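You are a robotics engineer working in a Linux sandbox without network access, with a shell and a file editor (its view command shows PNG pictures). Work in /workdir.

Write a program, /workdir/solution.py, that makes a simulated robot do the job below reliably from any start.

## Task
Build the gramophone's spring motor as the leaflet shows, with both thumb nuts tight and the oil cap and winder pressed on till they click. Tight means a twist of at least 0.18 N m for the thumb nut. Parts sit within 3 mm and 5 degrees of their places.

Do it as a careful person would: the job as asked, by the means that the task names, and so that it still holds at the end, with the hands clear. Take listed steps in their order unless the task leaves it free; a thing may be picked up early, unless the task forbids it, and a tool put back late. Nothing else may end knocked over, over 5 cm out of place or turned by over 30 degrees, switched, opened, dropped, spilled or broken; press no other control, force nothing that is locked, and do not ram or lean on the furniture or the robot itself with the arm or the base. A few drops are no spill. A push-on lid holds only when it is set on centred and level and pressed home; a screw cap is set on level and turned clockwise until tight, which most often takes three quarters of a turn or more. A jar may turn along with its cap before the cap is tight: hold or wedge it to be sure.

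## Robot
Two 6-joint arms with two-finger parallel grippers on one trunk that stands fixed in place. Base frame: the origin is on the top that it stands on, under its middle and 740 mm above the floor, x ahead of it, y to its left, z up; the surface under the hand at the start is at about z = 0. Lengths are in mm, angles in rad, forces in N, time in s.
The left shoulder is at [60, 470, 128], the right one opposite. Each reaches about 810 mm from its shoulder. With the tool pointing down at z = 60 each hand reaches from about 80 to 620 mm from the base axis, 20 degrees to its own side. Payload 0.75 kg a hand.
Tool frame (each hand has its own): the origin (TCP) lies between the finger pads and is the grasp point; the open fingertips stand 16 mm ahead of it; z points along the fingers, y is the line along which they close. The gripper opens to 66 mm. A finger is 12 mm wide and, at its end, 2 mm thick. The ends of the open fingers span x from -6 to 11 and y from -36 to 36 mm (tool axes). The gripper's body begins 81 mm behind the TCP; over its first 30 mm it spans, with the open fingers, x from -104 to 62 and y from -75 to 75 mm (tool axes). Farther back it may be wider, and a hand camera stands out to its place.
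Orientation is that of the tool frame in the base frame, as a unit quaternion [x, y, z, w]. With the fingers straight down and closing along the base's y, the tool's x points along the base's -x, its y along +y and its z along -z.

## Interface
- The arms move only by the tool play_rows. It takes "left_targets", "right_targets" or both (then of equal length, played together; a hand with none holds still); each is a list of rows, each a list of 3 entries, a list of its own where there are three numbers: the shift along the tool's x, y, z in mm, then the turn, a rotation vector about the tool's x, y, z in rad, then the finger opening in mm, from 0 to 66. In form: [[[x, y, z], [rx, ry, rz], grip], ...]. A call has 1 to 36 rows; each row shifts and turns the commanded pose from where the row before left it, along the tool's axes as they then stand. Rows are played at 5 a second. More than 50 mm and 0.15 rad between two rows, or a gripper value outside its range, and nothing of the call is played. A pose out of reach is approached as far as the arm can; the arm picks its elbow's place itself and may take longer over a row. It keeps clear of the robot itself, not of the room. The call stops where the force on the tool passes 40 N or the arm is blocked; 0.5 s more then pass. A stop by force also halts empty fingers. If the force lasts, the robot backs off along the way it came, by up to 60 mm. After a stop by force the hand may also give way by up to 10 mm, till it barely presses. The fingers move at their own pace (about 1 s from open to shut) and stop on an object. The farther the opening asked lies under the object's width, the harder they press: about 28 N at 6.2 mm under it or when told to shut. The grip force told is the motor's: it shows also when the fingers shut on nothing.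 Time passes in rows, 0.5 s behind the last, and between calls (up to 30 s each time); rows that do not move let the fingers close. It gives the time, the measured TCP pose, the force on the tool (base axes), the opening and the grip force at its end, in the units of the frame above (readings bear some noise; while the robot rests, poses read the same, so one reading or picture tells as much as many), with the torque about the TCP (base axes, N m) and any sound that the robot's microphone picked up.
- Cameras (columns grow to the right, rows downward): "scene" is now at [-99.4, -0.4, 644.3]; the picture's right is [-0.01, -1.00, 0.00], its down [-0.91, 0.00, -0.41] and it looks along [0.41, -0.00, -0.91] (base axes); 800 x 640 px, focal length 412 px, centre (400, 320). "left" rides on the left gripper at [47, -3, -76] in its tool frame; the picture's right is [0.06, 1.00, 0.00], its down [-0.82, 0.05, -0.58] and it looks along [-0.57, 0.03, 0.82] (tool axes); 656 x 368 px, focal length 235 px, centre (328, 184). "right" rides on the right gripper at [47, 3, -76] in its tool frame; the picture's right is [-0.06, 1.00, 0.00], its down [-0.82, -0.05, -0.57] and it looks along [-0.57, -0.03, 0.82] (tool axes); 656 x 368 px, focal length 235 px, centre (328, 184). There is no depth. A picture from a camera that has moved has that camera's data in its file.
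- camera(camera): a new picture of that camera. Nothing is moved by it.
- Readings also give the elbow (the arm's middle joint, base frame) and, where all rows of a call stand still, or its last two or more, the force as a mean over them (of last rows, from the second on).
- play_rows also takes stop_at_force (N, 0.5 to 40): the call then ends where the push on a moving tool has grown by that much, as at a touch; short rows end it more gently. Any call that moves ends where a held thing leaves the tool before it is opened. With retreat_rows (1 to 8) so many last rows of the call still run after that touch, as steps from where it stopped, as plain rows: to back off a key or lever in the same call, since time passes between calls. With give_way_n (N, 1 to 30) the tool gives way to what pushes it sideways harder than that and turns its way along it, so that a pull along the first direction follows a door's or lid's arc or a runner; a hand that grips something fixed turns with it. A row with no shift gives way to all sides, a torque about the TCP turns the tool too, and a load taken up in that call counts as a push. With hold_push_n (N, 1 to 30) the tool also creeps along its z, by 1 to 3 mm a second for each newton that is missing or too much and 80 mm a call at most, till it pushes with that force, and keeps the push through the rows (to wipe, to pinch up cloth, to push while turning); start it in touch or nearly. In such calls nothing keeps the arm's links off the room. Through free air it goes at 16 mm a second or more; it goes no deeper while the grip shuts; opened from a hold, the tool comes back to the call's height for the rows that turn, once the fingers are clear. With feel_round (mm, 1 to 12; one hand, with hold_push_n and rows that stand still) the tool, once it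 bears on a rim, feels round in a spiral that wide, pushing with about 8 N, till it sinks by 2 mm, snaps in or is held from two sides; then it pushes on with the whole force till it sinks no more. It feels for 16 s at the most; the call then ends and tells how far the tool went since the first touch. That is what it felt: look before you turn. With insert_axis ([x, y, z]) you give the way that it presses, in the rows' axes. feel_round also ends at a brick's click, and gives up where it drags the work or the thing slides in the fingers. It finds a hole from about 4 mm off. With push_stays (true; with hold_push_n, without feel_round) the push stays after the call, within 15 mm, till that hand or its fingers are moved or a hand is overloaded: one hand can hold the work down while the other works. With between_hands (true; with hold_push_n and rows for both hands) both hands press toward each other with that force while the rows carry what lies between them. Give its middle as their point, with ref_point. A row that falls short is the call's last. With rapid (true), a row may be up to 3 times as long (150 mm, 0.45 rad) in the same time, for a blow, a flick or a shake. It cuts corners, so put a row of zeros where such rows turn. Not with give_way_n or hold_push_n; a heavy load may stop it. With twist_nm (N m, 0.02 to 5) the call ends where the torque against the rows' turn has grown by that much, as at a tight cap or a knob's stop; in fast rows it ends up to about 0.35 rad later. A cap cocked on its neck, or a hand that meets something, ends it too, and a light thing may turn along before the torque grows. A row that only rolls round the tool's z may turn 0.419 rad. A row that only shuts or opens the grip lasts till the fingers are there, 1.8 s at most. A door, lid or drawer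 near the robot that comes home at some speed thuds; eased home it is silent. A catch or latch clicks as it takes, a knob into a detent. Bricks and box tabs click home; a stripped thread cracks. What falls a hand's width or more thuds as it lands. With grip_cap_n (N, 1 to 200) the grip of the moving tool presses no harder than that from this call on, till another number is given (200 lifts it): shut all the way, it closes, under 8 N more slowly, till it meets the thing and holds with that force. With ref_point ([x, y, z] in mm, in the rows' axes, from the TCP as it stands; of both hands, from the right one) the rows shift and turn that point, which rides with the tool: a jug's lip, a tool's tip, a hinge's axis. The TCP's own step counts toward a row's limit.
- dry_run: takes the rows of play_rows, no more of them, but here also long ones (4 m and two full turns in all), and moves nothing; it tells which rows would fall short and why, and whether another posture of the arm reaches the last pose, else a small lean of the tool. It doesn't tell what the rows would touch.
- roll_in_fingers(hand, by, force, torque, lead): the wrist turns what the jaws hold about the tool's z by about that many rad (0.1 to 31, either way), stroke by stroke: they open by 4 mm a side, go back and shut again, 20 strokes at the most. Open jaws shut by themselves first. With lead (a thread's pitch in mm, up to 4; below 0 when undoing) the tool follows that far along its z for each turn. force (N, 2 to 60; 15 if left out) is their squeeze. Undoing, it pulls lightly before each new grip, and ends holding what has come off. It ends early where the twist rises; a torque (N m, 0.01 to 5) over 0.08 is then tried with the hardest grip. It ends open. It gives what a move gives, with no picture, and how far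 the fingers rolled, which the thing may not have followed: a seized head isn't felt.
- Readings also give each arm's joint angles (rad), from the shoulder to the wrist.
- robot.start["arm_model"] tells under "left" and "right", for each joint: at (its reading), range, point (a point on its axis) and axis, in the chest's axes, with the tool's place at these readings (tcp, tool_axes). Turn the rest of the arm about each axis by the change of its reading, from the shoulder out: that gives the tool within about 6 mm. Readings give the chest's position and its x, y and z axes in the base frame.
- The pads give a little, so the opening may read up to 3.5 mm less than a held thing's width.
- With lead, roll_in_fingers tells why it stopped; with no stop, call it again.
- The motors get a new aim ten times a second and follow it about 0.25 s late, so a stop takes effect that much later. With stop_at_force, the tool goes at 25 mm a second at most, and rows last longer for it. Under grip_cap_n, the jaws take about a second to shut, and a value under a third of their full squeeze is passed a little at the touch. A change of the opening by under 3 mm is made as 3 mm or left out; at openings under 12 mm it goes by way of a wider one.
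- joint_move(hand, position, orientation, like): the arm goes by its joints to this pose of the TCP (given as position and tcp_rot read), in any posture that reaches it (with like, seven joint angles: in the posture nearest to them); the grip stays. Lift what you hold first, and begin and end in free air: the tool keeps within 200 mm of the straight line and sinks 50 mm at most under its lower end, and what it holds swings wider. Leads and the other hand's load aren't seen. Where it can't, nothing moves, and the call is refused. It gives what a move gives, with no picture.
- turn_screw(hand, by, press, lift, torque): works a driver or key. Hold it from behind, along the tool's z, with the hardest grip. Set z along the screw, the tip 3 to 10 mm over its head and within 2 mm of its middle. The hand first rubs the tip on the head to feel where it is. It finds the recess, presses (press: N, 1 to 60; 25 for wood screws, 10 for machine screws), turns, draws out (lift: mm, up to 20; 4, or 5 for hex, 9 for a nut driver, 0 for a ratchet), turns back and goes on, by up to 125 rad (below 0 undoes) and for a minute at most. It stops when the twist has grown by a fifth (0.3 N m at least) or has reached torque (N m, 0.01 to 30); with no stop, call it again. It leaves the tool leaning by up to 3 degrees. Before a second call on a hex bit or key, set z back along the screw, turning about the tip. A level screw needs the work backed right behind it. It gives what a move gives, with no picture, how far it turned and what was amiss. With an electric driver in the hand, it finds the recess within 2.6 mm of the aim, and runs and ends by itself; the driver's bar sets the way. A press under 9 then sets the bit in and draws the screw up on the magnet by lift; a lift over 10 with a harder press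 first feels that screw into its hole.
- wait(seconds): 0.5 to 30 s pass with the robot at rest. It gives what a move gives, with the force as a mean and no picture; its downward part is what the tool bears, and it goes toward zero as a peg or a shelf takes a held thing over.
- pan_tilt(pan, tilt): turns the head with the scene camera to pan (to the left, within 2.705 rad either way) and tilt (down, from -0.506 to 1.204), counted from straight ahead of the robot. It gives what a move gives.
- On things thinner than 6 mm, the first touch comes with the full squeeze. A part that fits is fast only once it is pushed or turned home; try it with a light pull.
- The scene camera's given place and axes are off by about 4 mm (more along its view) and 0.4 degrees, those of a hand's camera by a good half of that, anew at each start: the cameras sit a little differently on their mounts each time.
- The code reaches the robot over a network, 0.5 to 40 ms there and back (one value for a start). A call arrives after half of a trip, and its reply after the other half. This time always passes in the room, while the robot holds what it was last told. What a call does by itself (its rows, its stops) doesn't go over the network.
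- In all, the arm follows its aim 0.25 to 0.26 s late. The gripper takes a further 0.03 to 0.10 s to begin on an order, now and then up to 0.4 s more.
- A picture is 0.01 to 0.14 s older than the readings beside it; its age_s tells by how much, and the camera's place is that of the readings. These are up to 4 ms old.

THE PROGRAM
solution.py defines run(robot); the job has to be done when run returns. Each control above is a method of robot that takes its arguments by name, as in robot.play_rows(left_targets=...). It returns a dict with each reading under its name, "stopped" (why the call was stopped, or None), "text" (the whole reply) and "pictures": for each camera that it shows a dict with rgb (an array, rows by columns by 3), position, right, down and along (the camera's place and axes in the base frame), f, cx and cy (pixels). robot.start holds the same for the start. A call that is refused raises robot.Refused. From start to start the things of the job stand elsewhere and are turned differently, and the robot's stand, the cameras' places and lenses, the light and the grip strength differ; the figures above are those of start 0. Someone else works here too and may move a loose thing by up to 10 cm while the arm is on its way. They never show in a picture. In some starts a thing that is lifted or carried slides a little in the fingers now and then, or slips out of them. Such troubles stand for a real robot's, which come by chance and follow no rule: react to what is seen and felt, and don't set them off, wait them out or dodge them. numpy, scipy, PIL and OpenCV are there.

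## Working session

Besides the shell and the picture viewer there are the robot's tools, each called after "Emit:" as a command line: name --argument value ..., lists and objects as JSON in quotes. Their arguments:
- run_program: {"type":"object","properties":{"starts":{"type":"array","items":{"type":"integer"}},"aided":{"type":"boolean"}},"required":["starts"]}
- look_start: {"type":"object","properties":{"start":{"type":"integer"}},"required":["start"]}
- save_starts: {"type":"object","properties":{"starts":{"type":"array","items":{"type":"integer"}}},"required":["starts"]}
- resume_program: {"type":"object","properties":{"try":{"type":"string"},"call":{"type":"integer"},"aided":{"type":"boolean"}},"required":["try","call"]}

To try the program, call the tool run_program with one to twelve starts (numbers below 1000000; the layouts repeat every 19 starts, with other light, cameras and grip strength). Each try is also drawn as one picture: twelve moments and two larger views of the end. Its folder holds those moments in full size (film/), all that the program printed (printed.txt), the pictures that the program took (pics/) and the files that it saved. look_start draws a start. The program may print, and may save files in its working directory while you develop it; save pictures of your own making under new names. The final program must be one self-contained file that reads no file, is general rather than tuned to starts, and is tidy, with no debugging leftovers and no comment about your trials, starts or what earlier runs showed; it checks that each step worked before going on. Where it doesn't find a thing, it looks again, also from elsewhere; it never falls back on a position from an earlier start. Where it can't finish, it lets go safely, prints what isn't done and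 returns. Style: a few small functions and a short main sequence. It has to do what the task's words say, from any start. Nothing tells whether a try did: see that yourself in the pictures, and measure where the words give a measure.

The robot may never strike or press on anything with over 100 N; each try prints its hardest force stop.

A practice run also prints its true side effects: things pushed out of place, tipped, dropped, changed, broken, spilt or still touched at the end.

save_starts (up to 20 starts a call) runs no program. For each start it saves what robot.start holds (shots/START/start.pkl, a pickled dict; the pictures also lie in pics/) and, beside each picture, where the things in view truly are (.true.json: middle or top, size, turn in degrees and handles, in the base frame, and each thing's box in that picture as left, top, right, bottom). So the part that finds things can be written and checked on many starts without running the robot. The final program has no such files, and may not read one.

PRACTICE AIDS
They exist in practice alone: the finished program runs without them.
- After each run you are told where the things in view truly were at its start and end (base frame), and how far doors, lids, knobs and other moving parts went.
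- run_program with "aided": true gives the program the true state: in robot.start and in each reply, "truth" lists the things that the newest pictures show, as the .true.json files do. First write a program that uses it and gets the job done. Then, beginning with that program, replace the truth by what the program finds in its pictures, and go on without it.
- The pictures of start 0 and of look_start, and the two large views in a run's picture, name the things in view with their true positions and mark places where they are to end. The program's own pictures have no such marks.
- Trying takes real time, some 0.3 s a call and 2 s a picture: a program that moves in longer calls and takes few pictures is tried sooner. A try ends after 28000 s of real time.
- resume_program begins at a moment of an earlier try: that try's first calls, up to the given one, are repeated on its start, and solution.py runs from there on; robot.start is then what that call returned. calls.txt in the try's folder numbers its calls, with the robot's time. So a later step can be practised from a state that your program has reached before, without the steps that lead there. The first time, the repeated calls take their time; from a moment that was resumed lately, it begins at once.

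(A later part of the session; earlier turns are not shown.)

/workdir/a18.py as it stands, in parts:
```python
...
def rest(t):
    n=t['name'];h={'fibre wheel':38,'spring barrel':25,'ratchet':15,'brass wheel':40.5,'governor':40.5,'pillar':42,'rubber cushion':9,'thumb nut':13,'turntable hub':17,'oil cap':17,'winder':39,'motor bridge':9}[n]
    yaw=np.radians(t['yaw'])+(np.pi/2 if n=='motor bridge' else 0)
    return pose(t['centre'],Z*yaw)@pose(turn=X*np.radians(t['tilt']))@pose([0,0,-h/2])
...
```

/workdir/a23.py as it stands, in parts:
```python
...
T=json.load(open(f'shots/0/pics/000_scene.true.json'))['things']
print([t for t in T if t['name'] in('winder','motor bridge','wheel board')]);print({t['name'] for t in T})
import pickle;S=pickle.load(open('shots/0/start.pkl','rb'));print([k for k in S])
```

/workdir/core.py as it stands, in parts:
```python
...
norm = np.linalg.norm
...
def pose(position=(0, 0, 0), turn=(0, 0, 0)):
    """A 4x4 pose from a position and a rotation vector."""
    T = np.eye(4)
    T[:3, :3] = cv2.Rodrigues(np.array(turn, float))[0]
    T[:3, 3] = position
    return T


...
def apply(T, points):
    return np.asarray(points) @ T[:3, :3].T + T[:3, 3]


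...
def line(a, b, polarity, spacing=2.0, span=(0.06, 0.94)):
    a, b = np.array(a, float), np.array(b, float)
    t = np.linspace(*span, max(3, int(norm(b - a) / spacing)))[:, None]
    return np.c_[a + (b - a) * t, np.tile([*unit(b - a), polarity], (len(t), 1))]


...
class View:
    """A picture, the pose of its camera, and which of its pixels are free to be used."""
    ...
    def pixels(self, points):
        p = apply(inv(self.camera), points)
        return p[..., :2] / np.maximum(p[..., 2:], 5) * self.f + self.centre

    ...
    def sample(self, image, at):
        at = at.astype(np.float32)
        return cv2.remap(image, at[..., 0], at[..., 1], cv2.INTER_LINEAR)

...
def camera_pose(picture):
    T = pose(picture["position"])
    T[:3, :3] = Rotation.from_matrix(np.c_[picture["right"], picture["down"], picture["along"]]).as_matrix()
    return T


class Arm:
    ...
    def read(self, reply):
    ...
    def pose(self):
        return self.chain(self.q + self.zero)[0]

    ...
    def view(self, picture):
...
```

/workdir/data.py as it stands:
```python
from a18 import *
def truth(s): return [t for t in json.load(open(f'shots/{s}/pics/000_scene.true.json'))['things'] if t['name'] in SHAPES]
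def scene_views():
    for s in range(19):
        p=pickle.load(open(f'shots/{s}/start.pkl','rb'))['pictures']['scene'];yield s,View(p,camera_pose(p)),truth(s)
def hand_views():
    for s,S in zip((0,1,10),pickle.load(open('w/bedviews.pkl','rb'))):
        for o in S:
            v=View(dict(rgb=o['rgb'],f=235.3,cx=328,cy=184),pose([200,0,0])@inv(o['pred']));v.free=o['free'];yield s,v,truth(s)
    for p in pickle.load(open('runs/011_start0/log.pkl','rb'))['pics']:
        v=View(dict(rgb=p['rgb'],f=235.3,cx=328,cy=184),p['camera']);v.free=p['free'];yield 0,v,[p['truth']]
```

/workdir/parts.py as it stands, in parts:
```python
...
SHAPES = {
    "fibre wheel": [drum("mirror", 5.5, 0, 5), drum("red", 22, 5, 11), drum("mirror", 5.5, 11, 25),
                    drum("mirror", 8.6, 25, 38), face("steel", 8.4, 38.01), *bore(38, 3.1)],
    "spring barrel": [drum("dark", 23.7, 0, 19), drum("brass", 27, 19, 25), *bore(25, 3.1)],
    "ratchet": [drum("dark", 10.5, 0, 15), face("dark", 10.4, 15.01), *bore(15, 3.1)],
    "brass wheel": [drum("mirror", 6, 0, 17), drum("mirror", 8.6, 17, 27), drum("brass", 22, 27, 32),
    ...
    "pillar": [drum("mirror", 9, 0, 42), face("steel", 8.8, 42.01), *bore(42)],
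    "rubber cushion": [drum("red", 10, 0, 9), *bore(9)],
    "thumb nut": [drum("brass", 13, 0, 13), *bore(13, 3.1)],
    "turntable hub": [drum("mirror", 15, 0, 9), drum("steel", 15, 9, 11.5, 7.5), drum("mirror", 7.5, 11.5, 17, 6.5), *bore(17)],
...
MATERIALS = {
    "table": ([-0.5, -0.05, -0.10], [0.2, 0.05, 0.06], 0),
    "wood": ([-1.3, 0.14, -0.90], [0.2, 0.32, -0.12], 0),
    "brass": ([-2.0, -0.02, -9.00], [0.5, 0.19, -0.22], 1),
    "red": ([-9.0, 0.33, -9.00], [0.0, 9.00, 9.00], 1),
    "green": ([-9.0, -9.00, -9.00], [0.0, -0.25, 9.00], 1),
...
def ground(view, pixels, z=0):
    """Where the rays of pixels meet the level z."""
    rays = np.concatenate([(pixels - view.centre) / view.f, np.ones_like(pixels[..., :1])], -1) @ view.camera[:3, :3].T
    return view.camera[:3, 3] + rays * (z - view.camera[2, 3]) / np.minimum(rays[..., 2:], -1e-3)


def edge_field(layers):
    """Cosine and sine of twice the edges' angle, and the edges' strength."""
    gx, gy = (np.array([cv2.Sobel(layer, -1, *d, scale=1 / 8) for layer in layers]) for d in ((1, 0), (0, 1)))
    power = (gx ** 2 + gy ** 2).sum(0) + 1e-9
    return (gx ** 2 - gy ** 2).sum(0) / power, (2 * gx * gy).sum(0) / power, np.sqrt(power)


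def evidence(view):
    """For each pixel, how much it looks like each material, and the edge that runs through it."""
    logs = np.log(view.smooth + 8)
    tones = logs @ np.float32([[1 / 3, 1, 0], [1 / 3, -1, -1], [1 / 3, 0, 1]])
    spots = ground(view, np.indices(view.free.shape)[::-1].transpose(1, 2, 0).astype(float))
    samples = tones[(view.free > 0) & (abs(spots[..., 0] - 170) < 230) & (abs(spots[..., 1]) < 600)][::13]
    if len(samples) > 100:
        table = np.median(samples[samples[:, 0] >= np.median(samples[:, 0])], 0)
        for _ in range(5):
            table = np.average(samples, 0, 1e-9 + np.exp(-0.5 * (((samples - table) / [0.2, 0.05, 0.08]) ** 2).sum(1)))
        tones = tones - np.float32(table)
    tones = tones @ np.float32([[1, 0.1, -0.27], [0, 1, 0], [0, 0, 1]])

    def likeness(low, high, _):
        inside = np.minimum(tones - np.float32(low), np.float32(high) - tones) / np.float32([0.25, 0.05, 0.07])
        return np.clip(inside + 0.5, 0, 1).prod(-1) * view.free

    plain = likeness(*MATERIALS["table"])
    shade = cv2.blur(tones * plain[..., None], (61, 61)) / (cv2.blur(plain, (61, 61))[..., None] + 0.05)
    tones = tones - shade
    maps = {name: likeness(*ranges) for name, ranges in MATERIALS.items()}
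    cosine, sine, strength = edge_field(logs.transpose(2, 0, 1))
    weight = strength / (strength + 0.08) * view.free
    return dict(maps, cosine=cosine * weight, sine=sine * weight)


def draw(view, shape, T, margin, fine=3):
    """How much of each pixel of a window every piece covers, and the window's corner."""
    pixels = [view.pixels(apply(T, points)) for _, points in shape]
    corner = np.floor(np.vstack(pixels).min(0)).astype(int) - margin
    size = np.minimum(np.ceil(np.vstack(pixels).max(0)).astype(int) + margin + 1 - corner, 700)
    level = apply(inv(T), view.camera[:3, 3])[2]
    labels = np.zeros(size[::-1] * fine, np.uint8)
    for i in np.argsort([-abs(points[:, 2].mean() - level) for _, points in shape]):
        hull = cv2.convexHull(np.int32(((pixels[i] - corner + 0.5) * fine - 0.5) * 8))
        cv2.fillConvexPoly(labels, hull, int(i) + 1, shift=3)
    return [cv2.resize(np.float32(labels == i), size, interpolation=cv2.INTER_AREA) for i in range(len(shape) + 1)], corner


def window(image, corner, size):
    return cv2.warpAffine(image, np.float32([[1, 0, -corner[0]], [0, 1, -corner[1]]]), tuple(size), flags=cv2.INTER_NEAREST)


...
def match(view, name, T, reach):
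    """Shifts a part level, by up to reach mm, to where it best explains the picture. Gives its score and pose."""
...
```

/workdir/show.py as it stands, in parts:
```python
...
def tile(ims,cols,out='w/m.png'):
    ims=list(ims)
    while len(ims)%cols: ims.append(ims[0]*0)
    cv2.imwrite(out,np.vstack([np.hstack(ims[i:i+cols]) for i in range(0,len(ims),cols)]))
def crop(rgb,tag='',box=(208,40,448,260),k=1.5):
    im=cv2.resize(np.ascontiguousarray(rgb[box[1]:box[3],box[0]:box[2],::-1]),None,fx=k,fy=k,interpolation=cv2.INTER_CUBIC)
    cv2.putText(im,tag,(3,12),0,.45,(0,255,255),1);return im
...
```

```bash
cd /workdir; cat > pv.py <<'E'
# usage: pv.py run cols idx... ; list if no idx
import sys;from show import *
P=pickle.load(open(f'runs/{sys.argv[1]}/log.pkl','rb'))['pics']
if len(sys.argv)<3:
    print(' '.join(f"{i}:{p['tag'][2:22]}|" for i,p in enumerate(P) if i>13))
else:
    full=sys.argv[2][0]=='f'
    tile([crop(P[int(i)]['rgb'],i+P[int(i)]['tag'][:40],*(((0,0,656,368),.75) if full else ())) for i in sys.argv[3:]],int(sys.argv[2].lstrip('f')))
E
python3 pv.py 013_start0; python3 pv.py 013_start8; python3 pv.py 013_start0 f3 34 35; cp w/m.png w/m1.png;  python3 pv.py 013_start8 f3 24 25 26 27 28 32; python3 -c "
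import cv2,numpy as np
cv2.imwrite('w/m.png',np.vstack([cv2.imread('w/m1.png'),cv2.imread('w/m.png')]))"
```

```text
14:take fibre wheel lef| 15:sight fibre wheel 0.| 16:sight fibre wheel 0.| 17:closed fibre wheel l| 18:seated fibre wheel [| 19:take spring barrel l| 20:sight spring barrel | 21:sight spring barrel | 22:closed spring barrel| 23:seated spring barrel| 24:take ratchet left [1| 25:sight ratchet 0.75 [| 26:table at -0.13 [ 0.3| 27:closed ratchet left | 28:seated ratchet [  0.| 29:take brass wheel lef| 30:sight brass wheel 0.| 31:sight brass wheel 0.| 32:closed brass wheel l| 33:seated brass wheel [| 34:take governor left [| 35:sight governor 0.77 |
14:take fibre wheel lef| 15:sight fibre wheel 0.| 16:sight fibre wheel 0.| 17:closed fibre wheel l| 18:seated fibre wheel [| 19:take spring barrel l| 20:sight spring barrel | 21:sight spring barrel | 22:closed spring barrel| 23:seated spring barrel| 24:take ratchet left [ | 25:sight ratchet 0.37 [| 26:table at 1.02 [ 0.2 | 27:take ratchet left [ | 28:sight ratchet 0.7 [ | 29:table at 0.98 [ 0.  | 30:closed ratchet left | 31:seated ratchet [ -0.| 32:take brass wheel lef| 33:take brass wheel lef| 34:take brass wheel lef| 35:take brass wheel lef|
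```

View /workdir/w/m.png

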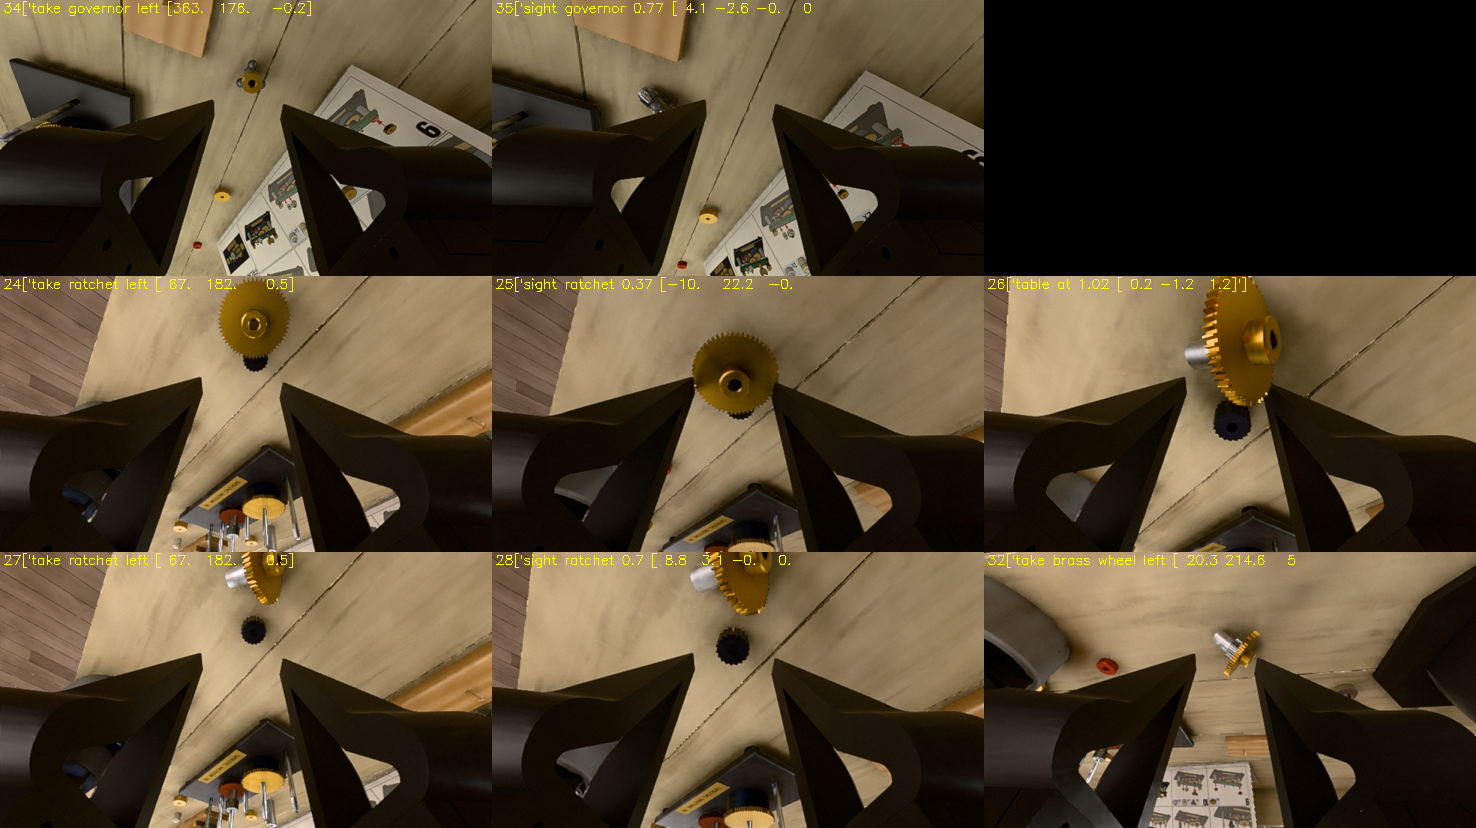

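```bash
cd /workdir; ls runs/013_start8/pics | grep scene | grep png; ls runs/013_start0/pics | grep scene | grep png; cat runs/013_start0/pics/$(ls runs/013_start0/pics | grep scene | grep json | tail -1) | head -c 700; python3 -c "
import cv2,glob,numpy as np
cv2.imwrite('w/m.png',np.hstack([cv2.imread(sorted(glob.glob(f'runs/013_start{s}/pics/*scene.png'))[-1]) for s in (0,8)]))"
```

```text
000_scene.png
014_scene.png
062_scene.png
112_scene.png
153_scene.png
181_scene.png
223_scene.png
242_scene.png
261_scene.png
280_scene.png
000_scene.png
015_scene.png
063_scene.png
106_scene.png
148_scene.png
187_scene.png
226_scene.png
247_scene.png
260_scene.png
273_scene.png
{"position": [-99.4, -0.4, 644.3], "right": [-0.0054, -1.0, 0.0], "down": [-0.9098, 0.0049, -0.415], "along": [0.4149, -0.0022, -0.9098], "f": 412.3, "cx": 400.0, "cy": 320.0, "age_s": 0.038}
```

View /workdir/w/m.png

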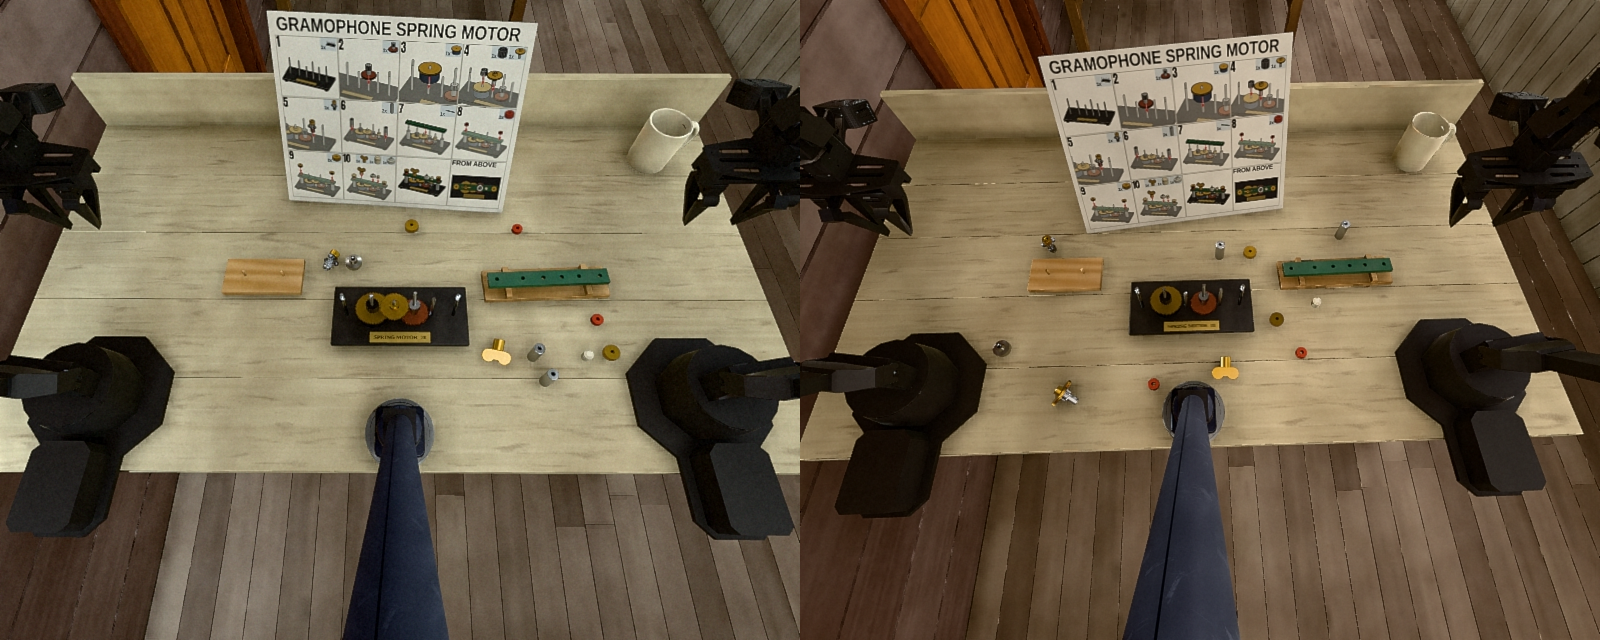

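Emit:
save_starts --starts '[19,20,21,22,23,24,25,26,27,28,29,30,31,32,33,34,35,36,37]'

```text
shots/19: start.pkl, pics/000_scene.true.json, pics/000_right.true.json, pics/000_left.true.json
shots/20: start.pkl, pics/000_scene.true.json, pics/000_right.true.json, pics/000_left.true.json
shots/21: start.pkl, pics/000_scene.true.json, pics/000_right.true.json, pics/000_left.true.json
shots/22: start.pkl, pics/000_scene.true.json, pics/000_right.true.json, pics/000_left.true.json
shots/23: start.pkl, pics/000_scene.true.json, pics/000_right.true.json, pics/000_left.true.json
shots/24: start.pkl, pics/000_scene.true.json, pics/000_right.true.json, pics/000_left.true.json
shots/25: start.pkl, pics/000_scene.true.json, pics/000_right.true.json, pics/000_left.true.json
shots/26: start.pkl, pics/000_scene.true.json, pics/000_right.true.json, pics/000_left.true.json
shots/27: start.pkl, pics/000_scene.true.json, pics/000_right.true.json, pics/000_left.true.json
shots/28: start.pkl, pics/000_scene.true.json, pics/000_right.true.json, pics/000_left.true.json
shots/29: start.pkl, pics/000_scene.true.json, pics/000_right.true.json, pics/000_left.true.json
shots/30: start.pkl, pics/000_scene.true.json, pics/000_right.true.json, pics/000_left.true.json
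shots/31: start.pkl, pics/000_scene.true.json, pics/000_right.true.json, pics/000_left.true.json
shots/32: start.pkl, pics/000_scene.true.json, pics/000_right.true.json, pics/000_left.true.json
shots/33: start.pkl, pics/000_scene.true.json, pics/000_right.true.json, pics/000_left.true.json
shots/34: start.pkl, pics/000_scene.true.json, pics/000_right.true.json, pics/000_left.true.json
shots/35: start.pkl, pics/000_scene.true.json, pics/000_right.true.json, pics/000_left.true.json
shots/36: start.pkl, pics/000_scene.true.json, pics/000_right.true.json, pics/000_left.true.json
shots/37: start.pkl, pics/000_scene.true.json, pics/000_right.true.json, pics/000_left.true.json
```

```bash
cd /workdir
cat > a24.py <<'E'
from data import *
from room import *
ims=[]
for s in (3,8,21,28):
    p=pickle.load(open(f'shots/{s}/start.pkl','rb'))['pictures']['scene'];v=View(p,camera_pose(p));m=evidence(v)
    b=(150,200,680,450);c=lambda x:x[b[1]:b[3],b[0]:b[2]]
    ims+=[c(v.rgb[...,::-1]),c(np.uint8(255*np.dstack([m['steel'],m['brass'],m['wood']]))),c(np.uint8(255*np.dstack([m['white'],m['mirror'],m['cream']])))]
tile(ims,3)
E
python3 a24.py
```

```text
(no output)
```

View /workdir/w/m.png

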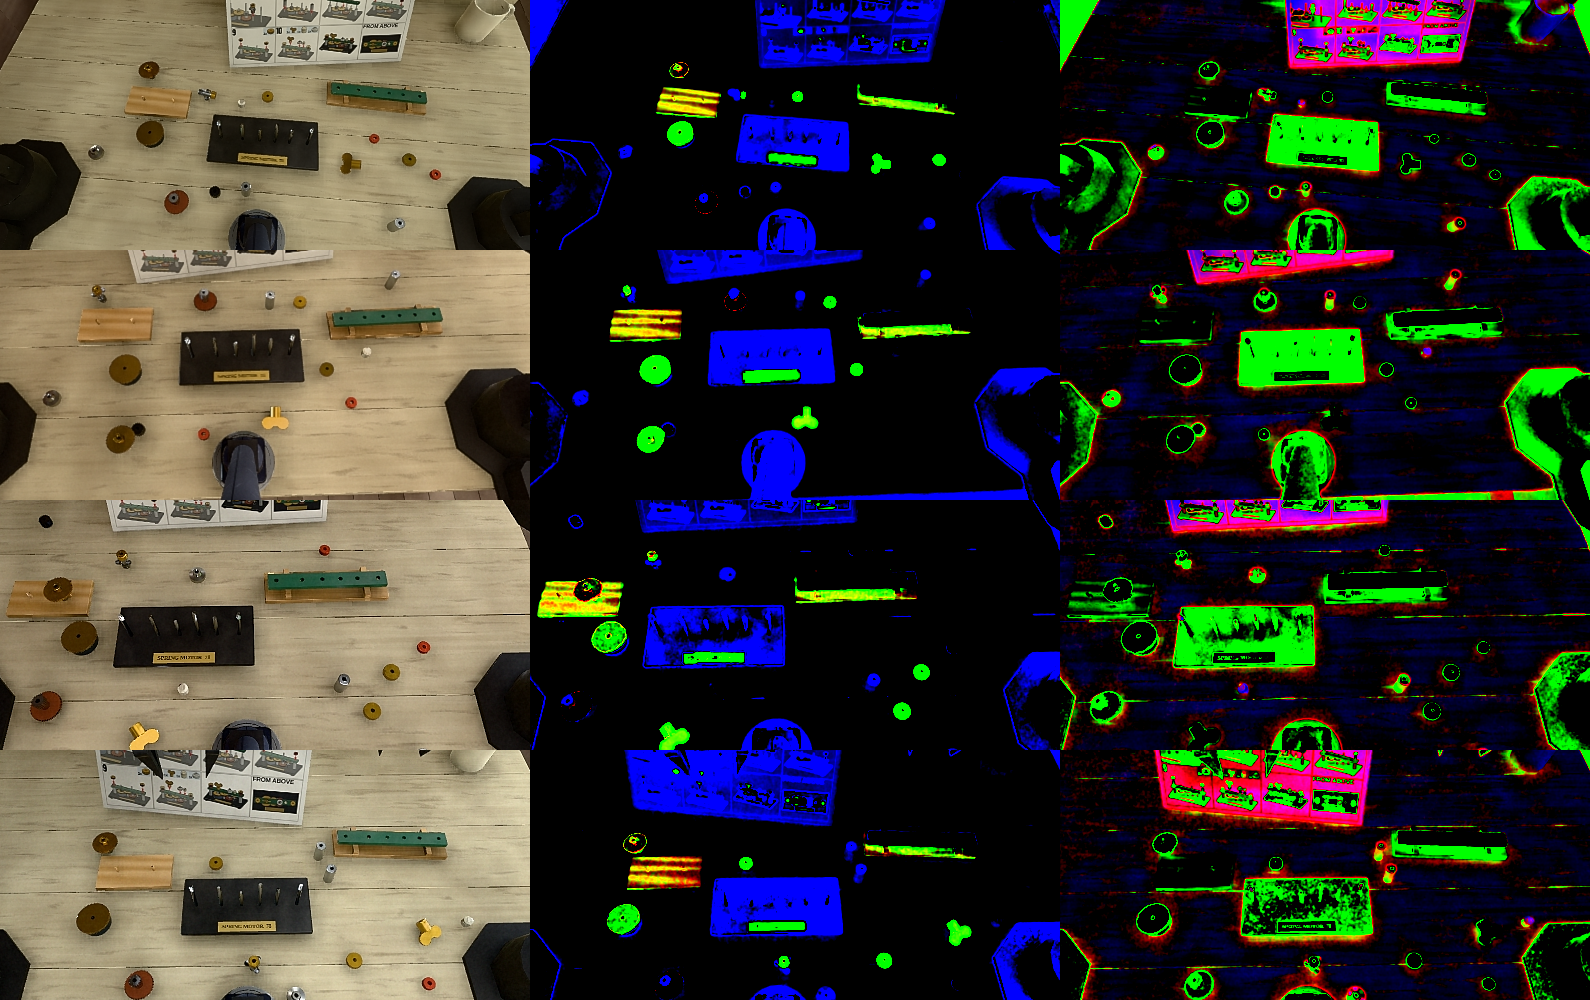

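```bash
cd /workdir; python3 - <<'E'
s=open('parts.py').read()
old=s[s.index("def evidence(view):"):s.index("def draw(")]
new='''def likeness(tones, material):
    low, high, _ = MATERIALS[material]
    inside = np.minimum(tones - np.float32(low), np.float32(high) - tones) / np.float32([0.25, 0.05, 0.07])
    return np.clip(inside + 0.5, 0, 1).prod(-1)


def pixel_grid(view):
    return np.indices(view.free.shape)[::-1].transpose(1, 2, 0).astype(float)


def tones_of(view):
    """Log brightness, redness and blueness of each pixel against the table top around it."""
    tones = np.log(view.smooth + 8) @ np.float32([[1 / 3, 1, 0], [1 / 3, -1, -1], [1 / 3, 0, 1]])
    spots = ground(view, pixel_grid(view))
    samples = tones[(view.free > 0) & (abs(spots[..., 0] - 170) < 230) & (abs(spots[..., 1]) < 600)][::13]
    if len(samples) > 100:
        table = np.median(samples[samples[:, 0] >= np.median(samples[:, 0])], 0)
        for _ in range(5):
            table = np.average(samples, 0, 1e-9 + np.exp(-0.5 * (((samples - table) / [0.2, 0.05, 0.08]) ** 2).sum(1)))
        tones = tones - np.float32(table)
    tones = tones @ np.float32([[1, 0.1, -0.27], [0, 1, 0], [0, 0, 1]])
    plain = likeness(tones, "table") * view.free
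    return tones - cv2.blur(tones * plain[..., None], (61, 61)) / (cv2.blur(plain, (61, 61))[..., None] + 0.05)


def evidence(view):
    """For each pixel: how much it looks like each material, how unlike the table, and the edge through it."""
    tones = tones_of(view)
    maps = {material: likeness(tones, material) * view.free for material in MATERIALS}
    cosine, sine, strength = edge_field(np.log(view.smooth + 8).transpose(2, 0, 1))
    weight = strength / (strength + 0.08) * view.free
    odd = np.minimum(norm(tones / np.float32([1.2, 0.25, 0.15]), axis=-1), 1) * view.free
    return dict(maps, cosine=cosine * weight, sine=sine * weight, odd=odd)


'''
open('parts.py','w').write(s.replace(old,new))
s=open('data.py').read().replace("def scene_views():\n    for s in range(19):","def scene_views(r=range(38)):\n    for s in r:")
open('data.py','w').write(s)
E
cat > a25.py <<'E'
from data import *
from room import *
S={}
for s,v,ts in scene_views():
    t=tones_of(v);v.maps=evidence(v)
    for th in ts:
        if th['tilt'] and th['name']!='winder' or 'bridge' in th['name']: continue
        sc,T=match(v,th['name'],rest(th),14)
        L,c=draw(v,SHAPES[th['name']],T,2)
        for l,(m,_) in zip(L[1:],SHAPES[th['name']]):
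            k=cv2.erode(np.uint8(l>.99),np.ones((2,2)))>0
            S.setdefault((th['name'],m),[]).append(window(t,c,l.shape[::-1])[k])
    for th in json.load(open(f'shots/{s}/pics/000_scene.true.json'))['things']:
        if th['name']=='wheel board':
            p=apply(pose(th['centre'],Z*np.radians(th['yaw'])),np.c_[np.random.uniform(-55,55,200),np.random.uniform(-24,24,200),np.zeros(200)])
            S.setdefault(('board','wood'),[]).append(v.sample(t,v.pixels(p)[None])[0])
cols={('board','wood'):(255,255,255),('brass wheel','brass'):(0,255,0),('spring barrel','brass'):(0,160,160),('thumb nut','brass'):(0,255,255),('winder','brass'):(255,0,255),('fibre wheel','red'):(0,0,255),('rubber cushion','red'):(100,100,255),('oil cap','white'):(255,255,0),('oil cap','cream'):(255,120,0)}
ims=[np.zeros((400,480,3),'u1') for _ in range(3)]
R=[(-2.5,1),(-.3,1.2),(-1.6,.5)]
for k,c in cols.items():
    P=np.vstack(S[k]);P=P[np.random.choice(len(P),1200)]
    for im,(a,b) in zip(ims,((1,2),(0,2),(0,1))):
        x=np.clip((P[:,a]-R[a][0])/np.ptp(R[a])*479,0,479).astype(int);y=399-np.clip((P[:,b]-R[b][0])/np.ptp(R[b])*399,0,399).astype(int);im[y,x]=c
for im,(a,b) in zip(ims,((1,2),(0,2),(0,1))):
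    for g in np.arange(-2.5,1.3,.5):
        x=int((g-R[a][0])/np.ptp(R[a])*479);y=399-int((g-R[b][0])/np.ptp(R[b])*399)
        cv2.line(im,(x,0),(x,400),(70,70,70));cv2.line(im,(0,y),(480,y),(70,70,70));cv2.putText(im,str(g),(x,395),0,.4,(255,255,255));cv2.putText(im,str(g),(2,y),0,.4,(255,255,255))
tile(ims,3)
for k in S:
    P=np.vstack(S[k])
    if len(P)>50 and k[1]!='hole':print(k,*[np.percentile(P[:,i],[10,50,90]).round(2) for i in range(3)])
E
python3 a25.py
```

```text
Traceback (most recent call last):
  File "/workdir/a25.py", line 8, in <module>
    sc,T=match(v,th['name'],rest(th),14)
                            ~~~~^^^^
  File "/workdir/a18.py", line 6, in rest
    n=t['name'];h={'fibre wheel':38,'spring barrel':25,'ratchet':15,'brass wheel':40.5,'governor':40.5,'pillar':42,'rubber cushion':9,'thumb nut':13,'turntable hub':17,'oil cap':17,'winder':39,'motor bridge':9}[n]
                  ~~~~~~~~~~~~~~~~~~~~~~~~~~~~~~~~~~~~~~~~~~~~~~~~~~~~~~~~~~~~~~~~~~~~~~~~~~~~~~~~~~~~~~~~~~~~~~~~~~~~~~~~~~~~~~~~~~~~~~~~~~~~~~~~~~~~~~~~~~~~~~~~~~~~~~~~~~~~~~~~~~~~~~~~~~~~~~~~~~~~~~~~~~~~~~~~^^^
KeyError: 'motor bed'
```

View /workdir/w/m.png

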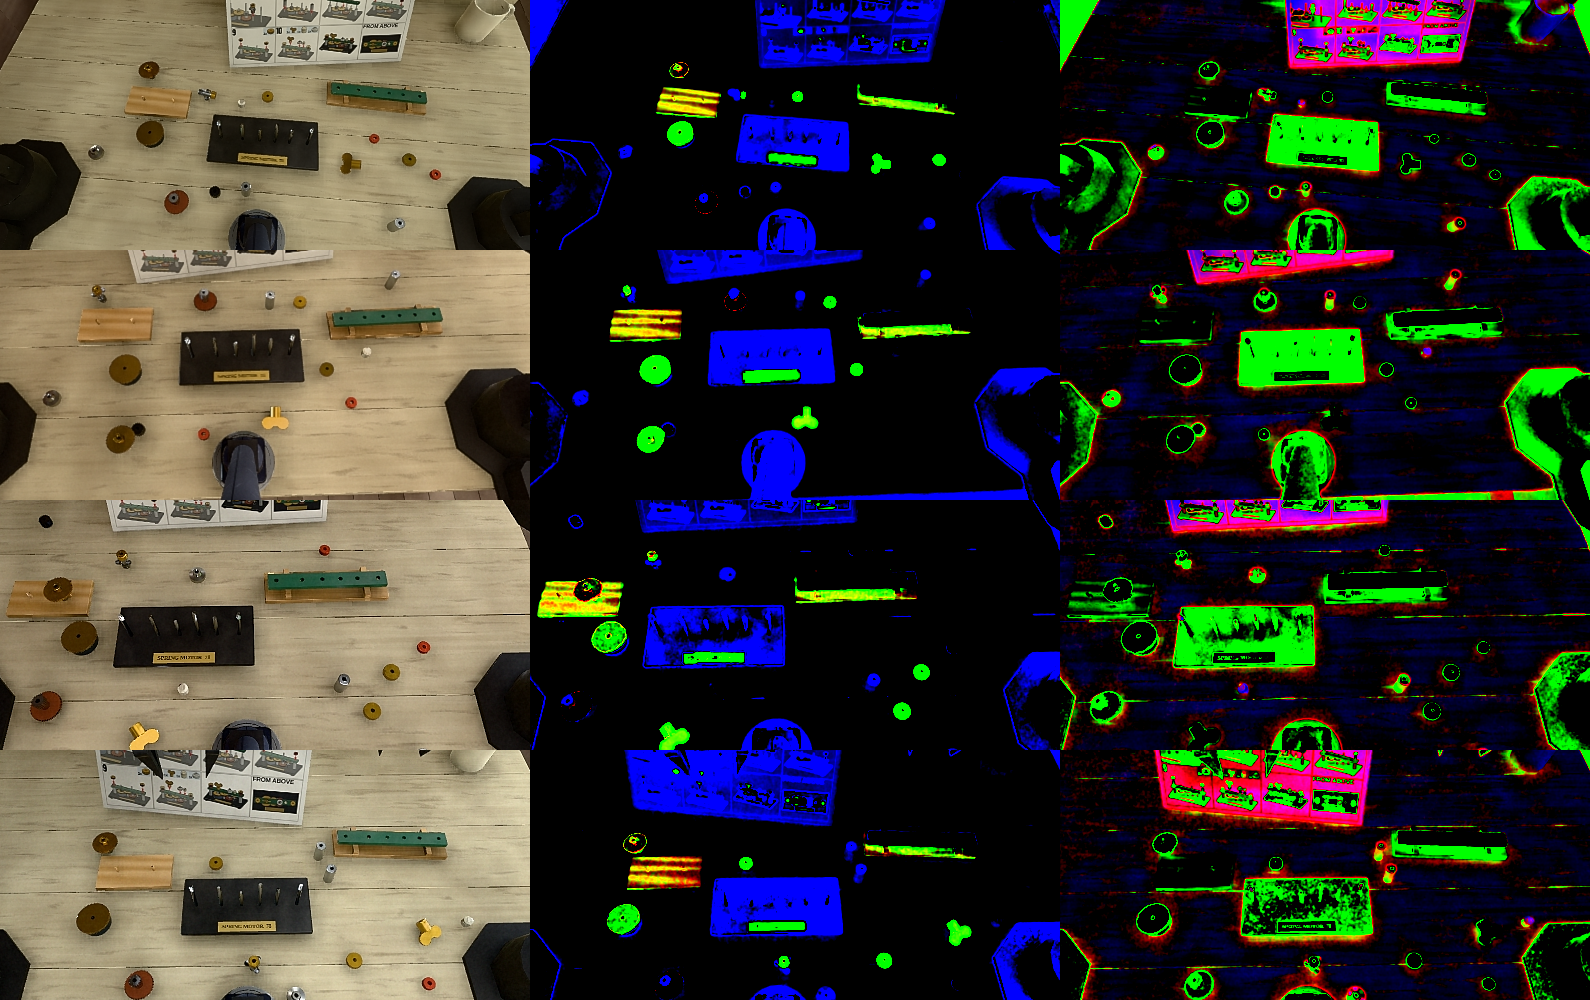

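```bash
cd /workdir; python3 - <<'E'
import json
for s in range(38):
    J=json.load(open(f'shots/{s}/pics/000_scene.true.json'));T=J['things']
    o=[(t['name'],t['centre'],t['yaw'],t['size']) for t in T if t['name'] in('motor bed','leaflet','bridge rest') or 'mug' in t['name']]
    if o: print(s,o)
E
sed -i "s/if t\['name'\] in SHAPES\]/if t['name'] in SHAPES and t['name']!='motor bed']/" data.py; python3 a25.py
```

```text
1 [('leaflet', [498.0, -87.0, 133.0], -92.0, [420.0, 193.0, 265.0])]
2 [('bridge rest', [298.0, -146.0, 11.0], -89.0, [220.0, 60.0, 22.0])]
3 [('mug', [570.0, -530.0, 48.0], -78.0, [116.0, 78.0, 95.0])]
4 [('leaflet', [533.0, 39.0, 133.0], -91.0, [420.0, 193.0, 265.0])]
5 [('leaflet', [523.0, 45.0, 133.0], -94.0, [420.0, 193.0, 265.0])]
6 [('bridge rest', [283.0, -232.0, 11.0], -90.0, [220.0, 60.0, 22.0])]
7 [('leaflet', [532.0, 49.0, 133.0], -91.0, [420.0, 193.0, 265.0])]
8 [('leaflet', [502.0, 17.0, 133.0], -83.0, [420.0, 193.0, 265.0])]
9 [('leaflet', [506.0, 81.0, 133.0], -97.0, [420.0, 193.0, 265.0]), ('bridge rest', [334.0, -284.0, 11.0], -93.0, [220.0, 60.0, 22.0])]
10 [('leaflet', [519.0, -52.0, 133.0], -85.0, [420.0, 193.0, 265.0])]
11 [('bridge rest', [278.0, -251.0, 11.0], -70.0, [220.0, 60.0, 22.0])]
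13 [('motor bed', [200.0, -100.0, 48.0], -90.0, [230.0, 110.0, 95.0])]
14 [('motor bed', [200.0, 0.0, 48.0], -90.0, [230.0, 110.0, 95.0])]
15 [('leaflet', [513.0, 43.0, 133.0], -90.0, [420.0, 193.0, 265.0])]
16 [('leaflet', [494.0, 49.0, 133.0], -93.0, [420.0, 193.0, 265.0])]
17 [('leaflet', [507.0, -17.0, 133.0], -89.0, [420.0, 193.0, 265.0])]
18 [('motor bed', [200.0, 0.0, 48.0], -90.0, [230.0, 110.0, 95.0])]
19 [('bridge rest', [266.0, -258.0, 11.0], -87.0, [220.0, 60.0, 22.0])]
20 [('leaflet', [498.0, -87.0, 133.0], -92.0, [420.0, 193.0, 265.0])]
21 [('bridge rest', [298.0, -146.0, 11.0], -89.0, [220.0, 60.0, 22.0])]
22 [('motor bed', [200.0, 0.0, 48.0], -90.0, [230.0, 110.0, 95.0])]
23 [('leaflet', [533.0, 39.0, 133.0], -91.0, [420.0, 193.0, 265.0])]
24 [('leaflet', [523.0, 45.0, 133.0], -94.0, [420.0, 193.0, 265.0])]
25 [('leaflet', [533.0, 75.0, 133.0], -92.0, [420.0, 193.0, 265.0])]
26 [('motor bed', [200.0, 0.0, 48.0], -90.0, [230.0, 110.0, 95.0])]
28 [('leaflet', [506.0, 81.0, 133.0], -97.0, [420.0, 193.0, 265.0]), ('bridge rest', [333.0, -285.0, 11.0], -93.0, [220.0, 60.0, 22.0])]
29 [('motor bed', [200.0, 0.0, 48.0], -90.0, [230.0, 110.0, 95.0])]
31 [('leaflet', [534.0, -1.0, 133.0], -95.0, [420.0, 193.0, 265.0])]
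32 [('bridge rest', [281.0, -365.0, 11.0], -79.0, [220.0, 60.0, 22.0])]
33 [('leaflet', [525.0, 40.0, 133.0], -95.0, [420.0, 193.0, 265.0])]
34 [('leaflet', [513.0, 43.0, 133.0], -90.0, [420.0, 193.0, 265.0])]
35 [('leaflet', [494.0, 49.0, 133.0], -93.0, [420.0, 193.0, 265.0])]
36 [('leaflet', [507.0, -17.0, 133.0], -89.0, [420.0, 193.0, 265.0])]
37 [('leaflet', [514.0, -70.0, 133.0], -88.0, [420.0, 193.0, 265.0])]
('fibre wheel', 'mirror') [-1.59 -1.31 -0.98] [0.09 0.29 0.46] [-0.37 -0.12  0.08]
('fibre wheel', 'red') [-1.27 -1.14 -1.03] [0.44 0.53 0.56] [-0.65 -0.41 -0.22]
('fibre wheel', 'steel') [-1.33 -0.97 -0.34] [-0.07 -0.    0.08] [0.04 0.27 0.33]
('spring barrel', 'dark') [-1.72 -1.46 -0.99] [-0.37 -0.16 -0.07] [0.12 0.31 0.59]
('spring barrel', 'brass') [-1.54 -1.41 -1.15] [0.1  0.14 0.17] [-1.42 -1.15 -0.78]
('brass wheel', 'brass') [-1.53 -1.33 -0.95] [0.1  0.15 0.23] [-1.43 -1.11 -0.64]
('ratchet', 'dark') [-2.53 -2.05 -1.11] [-0.2  -0.07  0.03] [0.11 0.45 0.78]
('governor', 'mirror') [-0.98 -0.63 -0.35] [-0.09 -0.06 -0.03] [0.06 0.12 0.2 ]
('governor', 'brass') [-1.2  -0.78 -0.38] [0.06 0.1  0.15] [-0.96 -0.64 -0.31]
('governor', 'steel') [-0.84 -0.49 -0.01] [-0.11 -0.08 -0.04] [0.13 0.22 0.28]
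('pillar', 'mirror') [-0.62 -0.46 -0.34] [-0.06 -0.05 -0.03] [0.04 0.08 0.11]
('pillar', 'steel') [-0.42 -0.1   0.16] [-0.11 -0.08 -0.05] [0.14 0.2  0.26]
('rubber cushion', 'red') [-1.14 -0.79 -0.55] [0.38 0.68 0.79] [-0.26 -0.09  0.02]
('turntable hub', 'mirror') [-0.82 -0.33  0.15] [-0.11 -0.07 -0.02] [0.04 0.17 0.26]
('turntable hub', 'steel') [-0.92 -0.34  0.34] [-0.08 -0.05  0.02] [0.08 0.15 0.23]
('thumb nut', 'brass') [-1.08 -0.75 -0.35] [0.06 0.09 0.12] [-1.24 -0.89 -0.34]
('oil cap', 'cream') [-0.44 -0.18  0.09] [-0.05 -0.03 -0.01] [0.03 0.06 0.08]
('oil cap', 'white') [0.13 0.24 0.36] [-0.05 -0.02 -0.  ] [0.01 0.03 0.06]
('winder', 'brass') [-1.   -0.39  0.17] [0.07 0.1  0.13] [-1.29 -0.72 -0.18]
('board', 'wood') [-0.25 -0.13 -0.02] [0.14 0.15 0.17] [-0.32 -0.23 -0.18]
```

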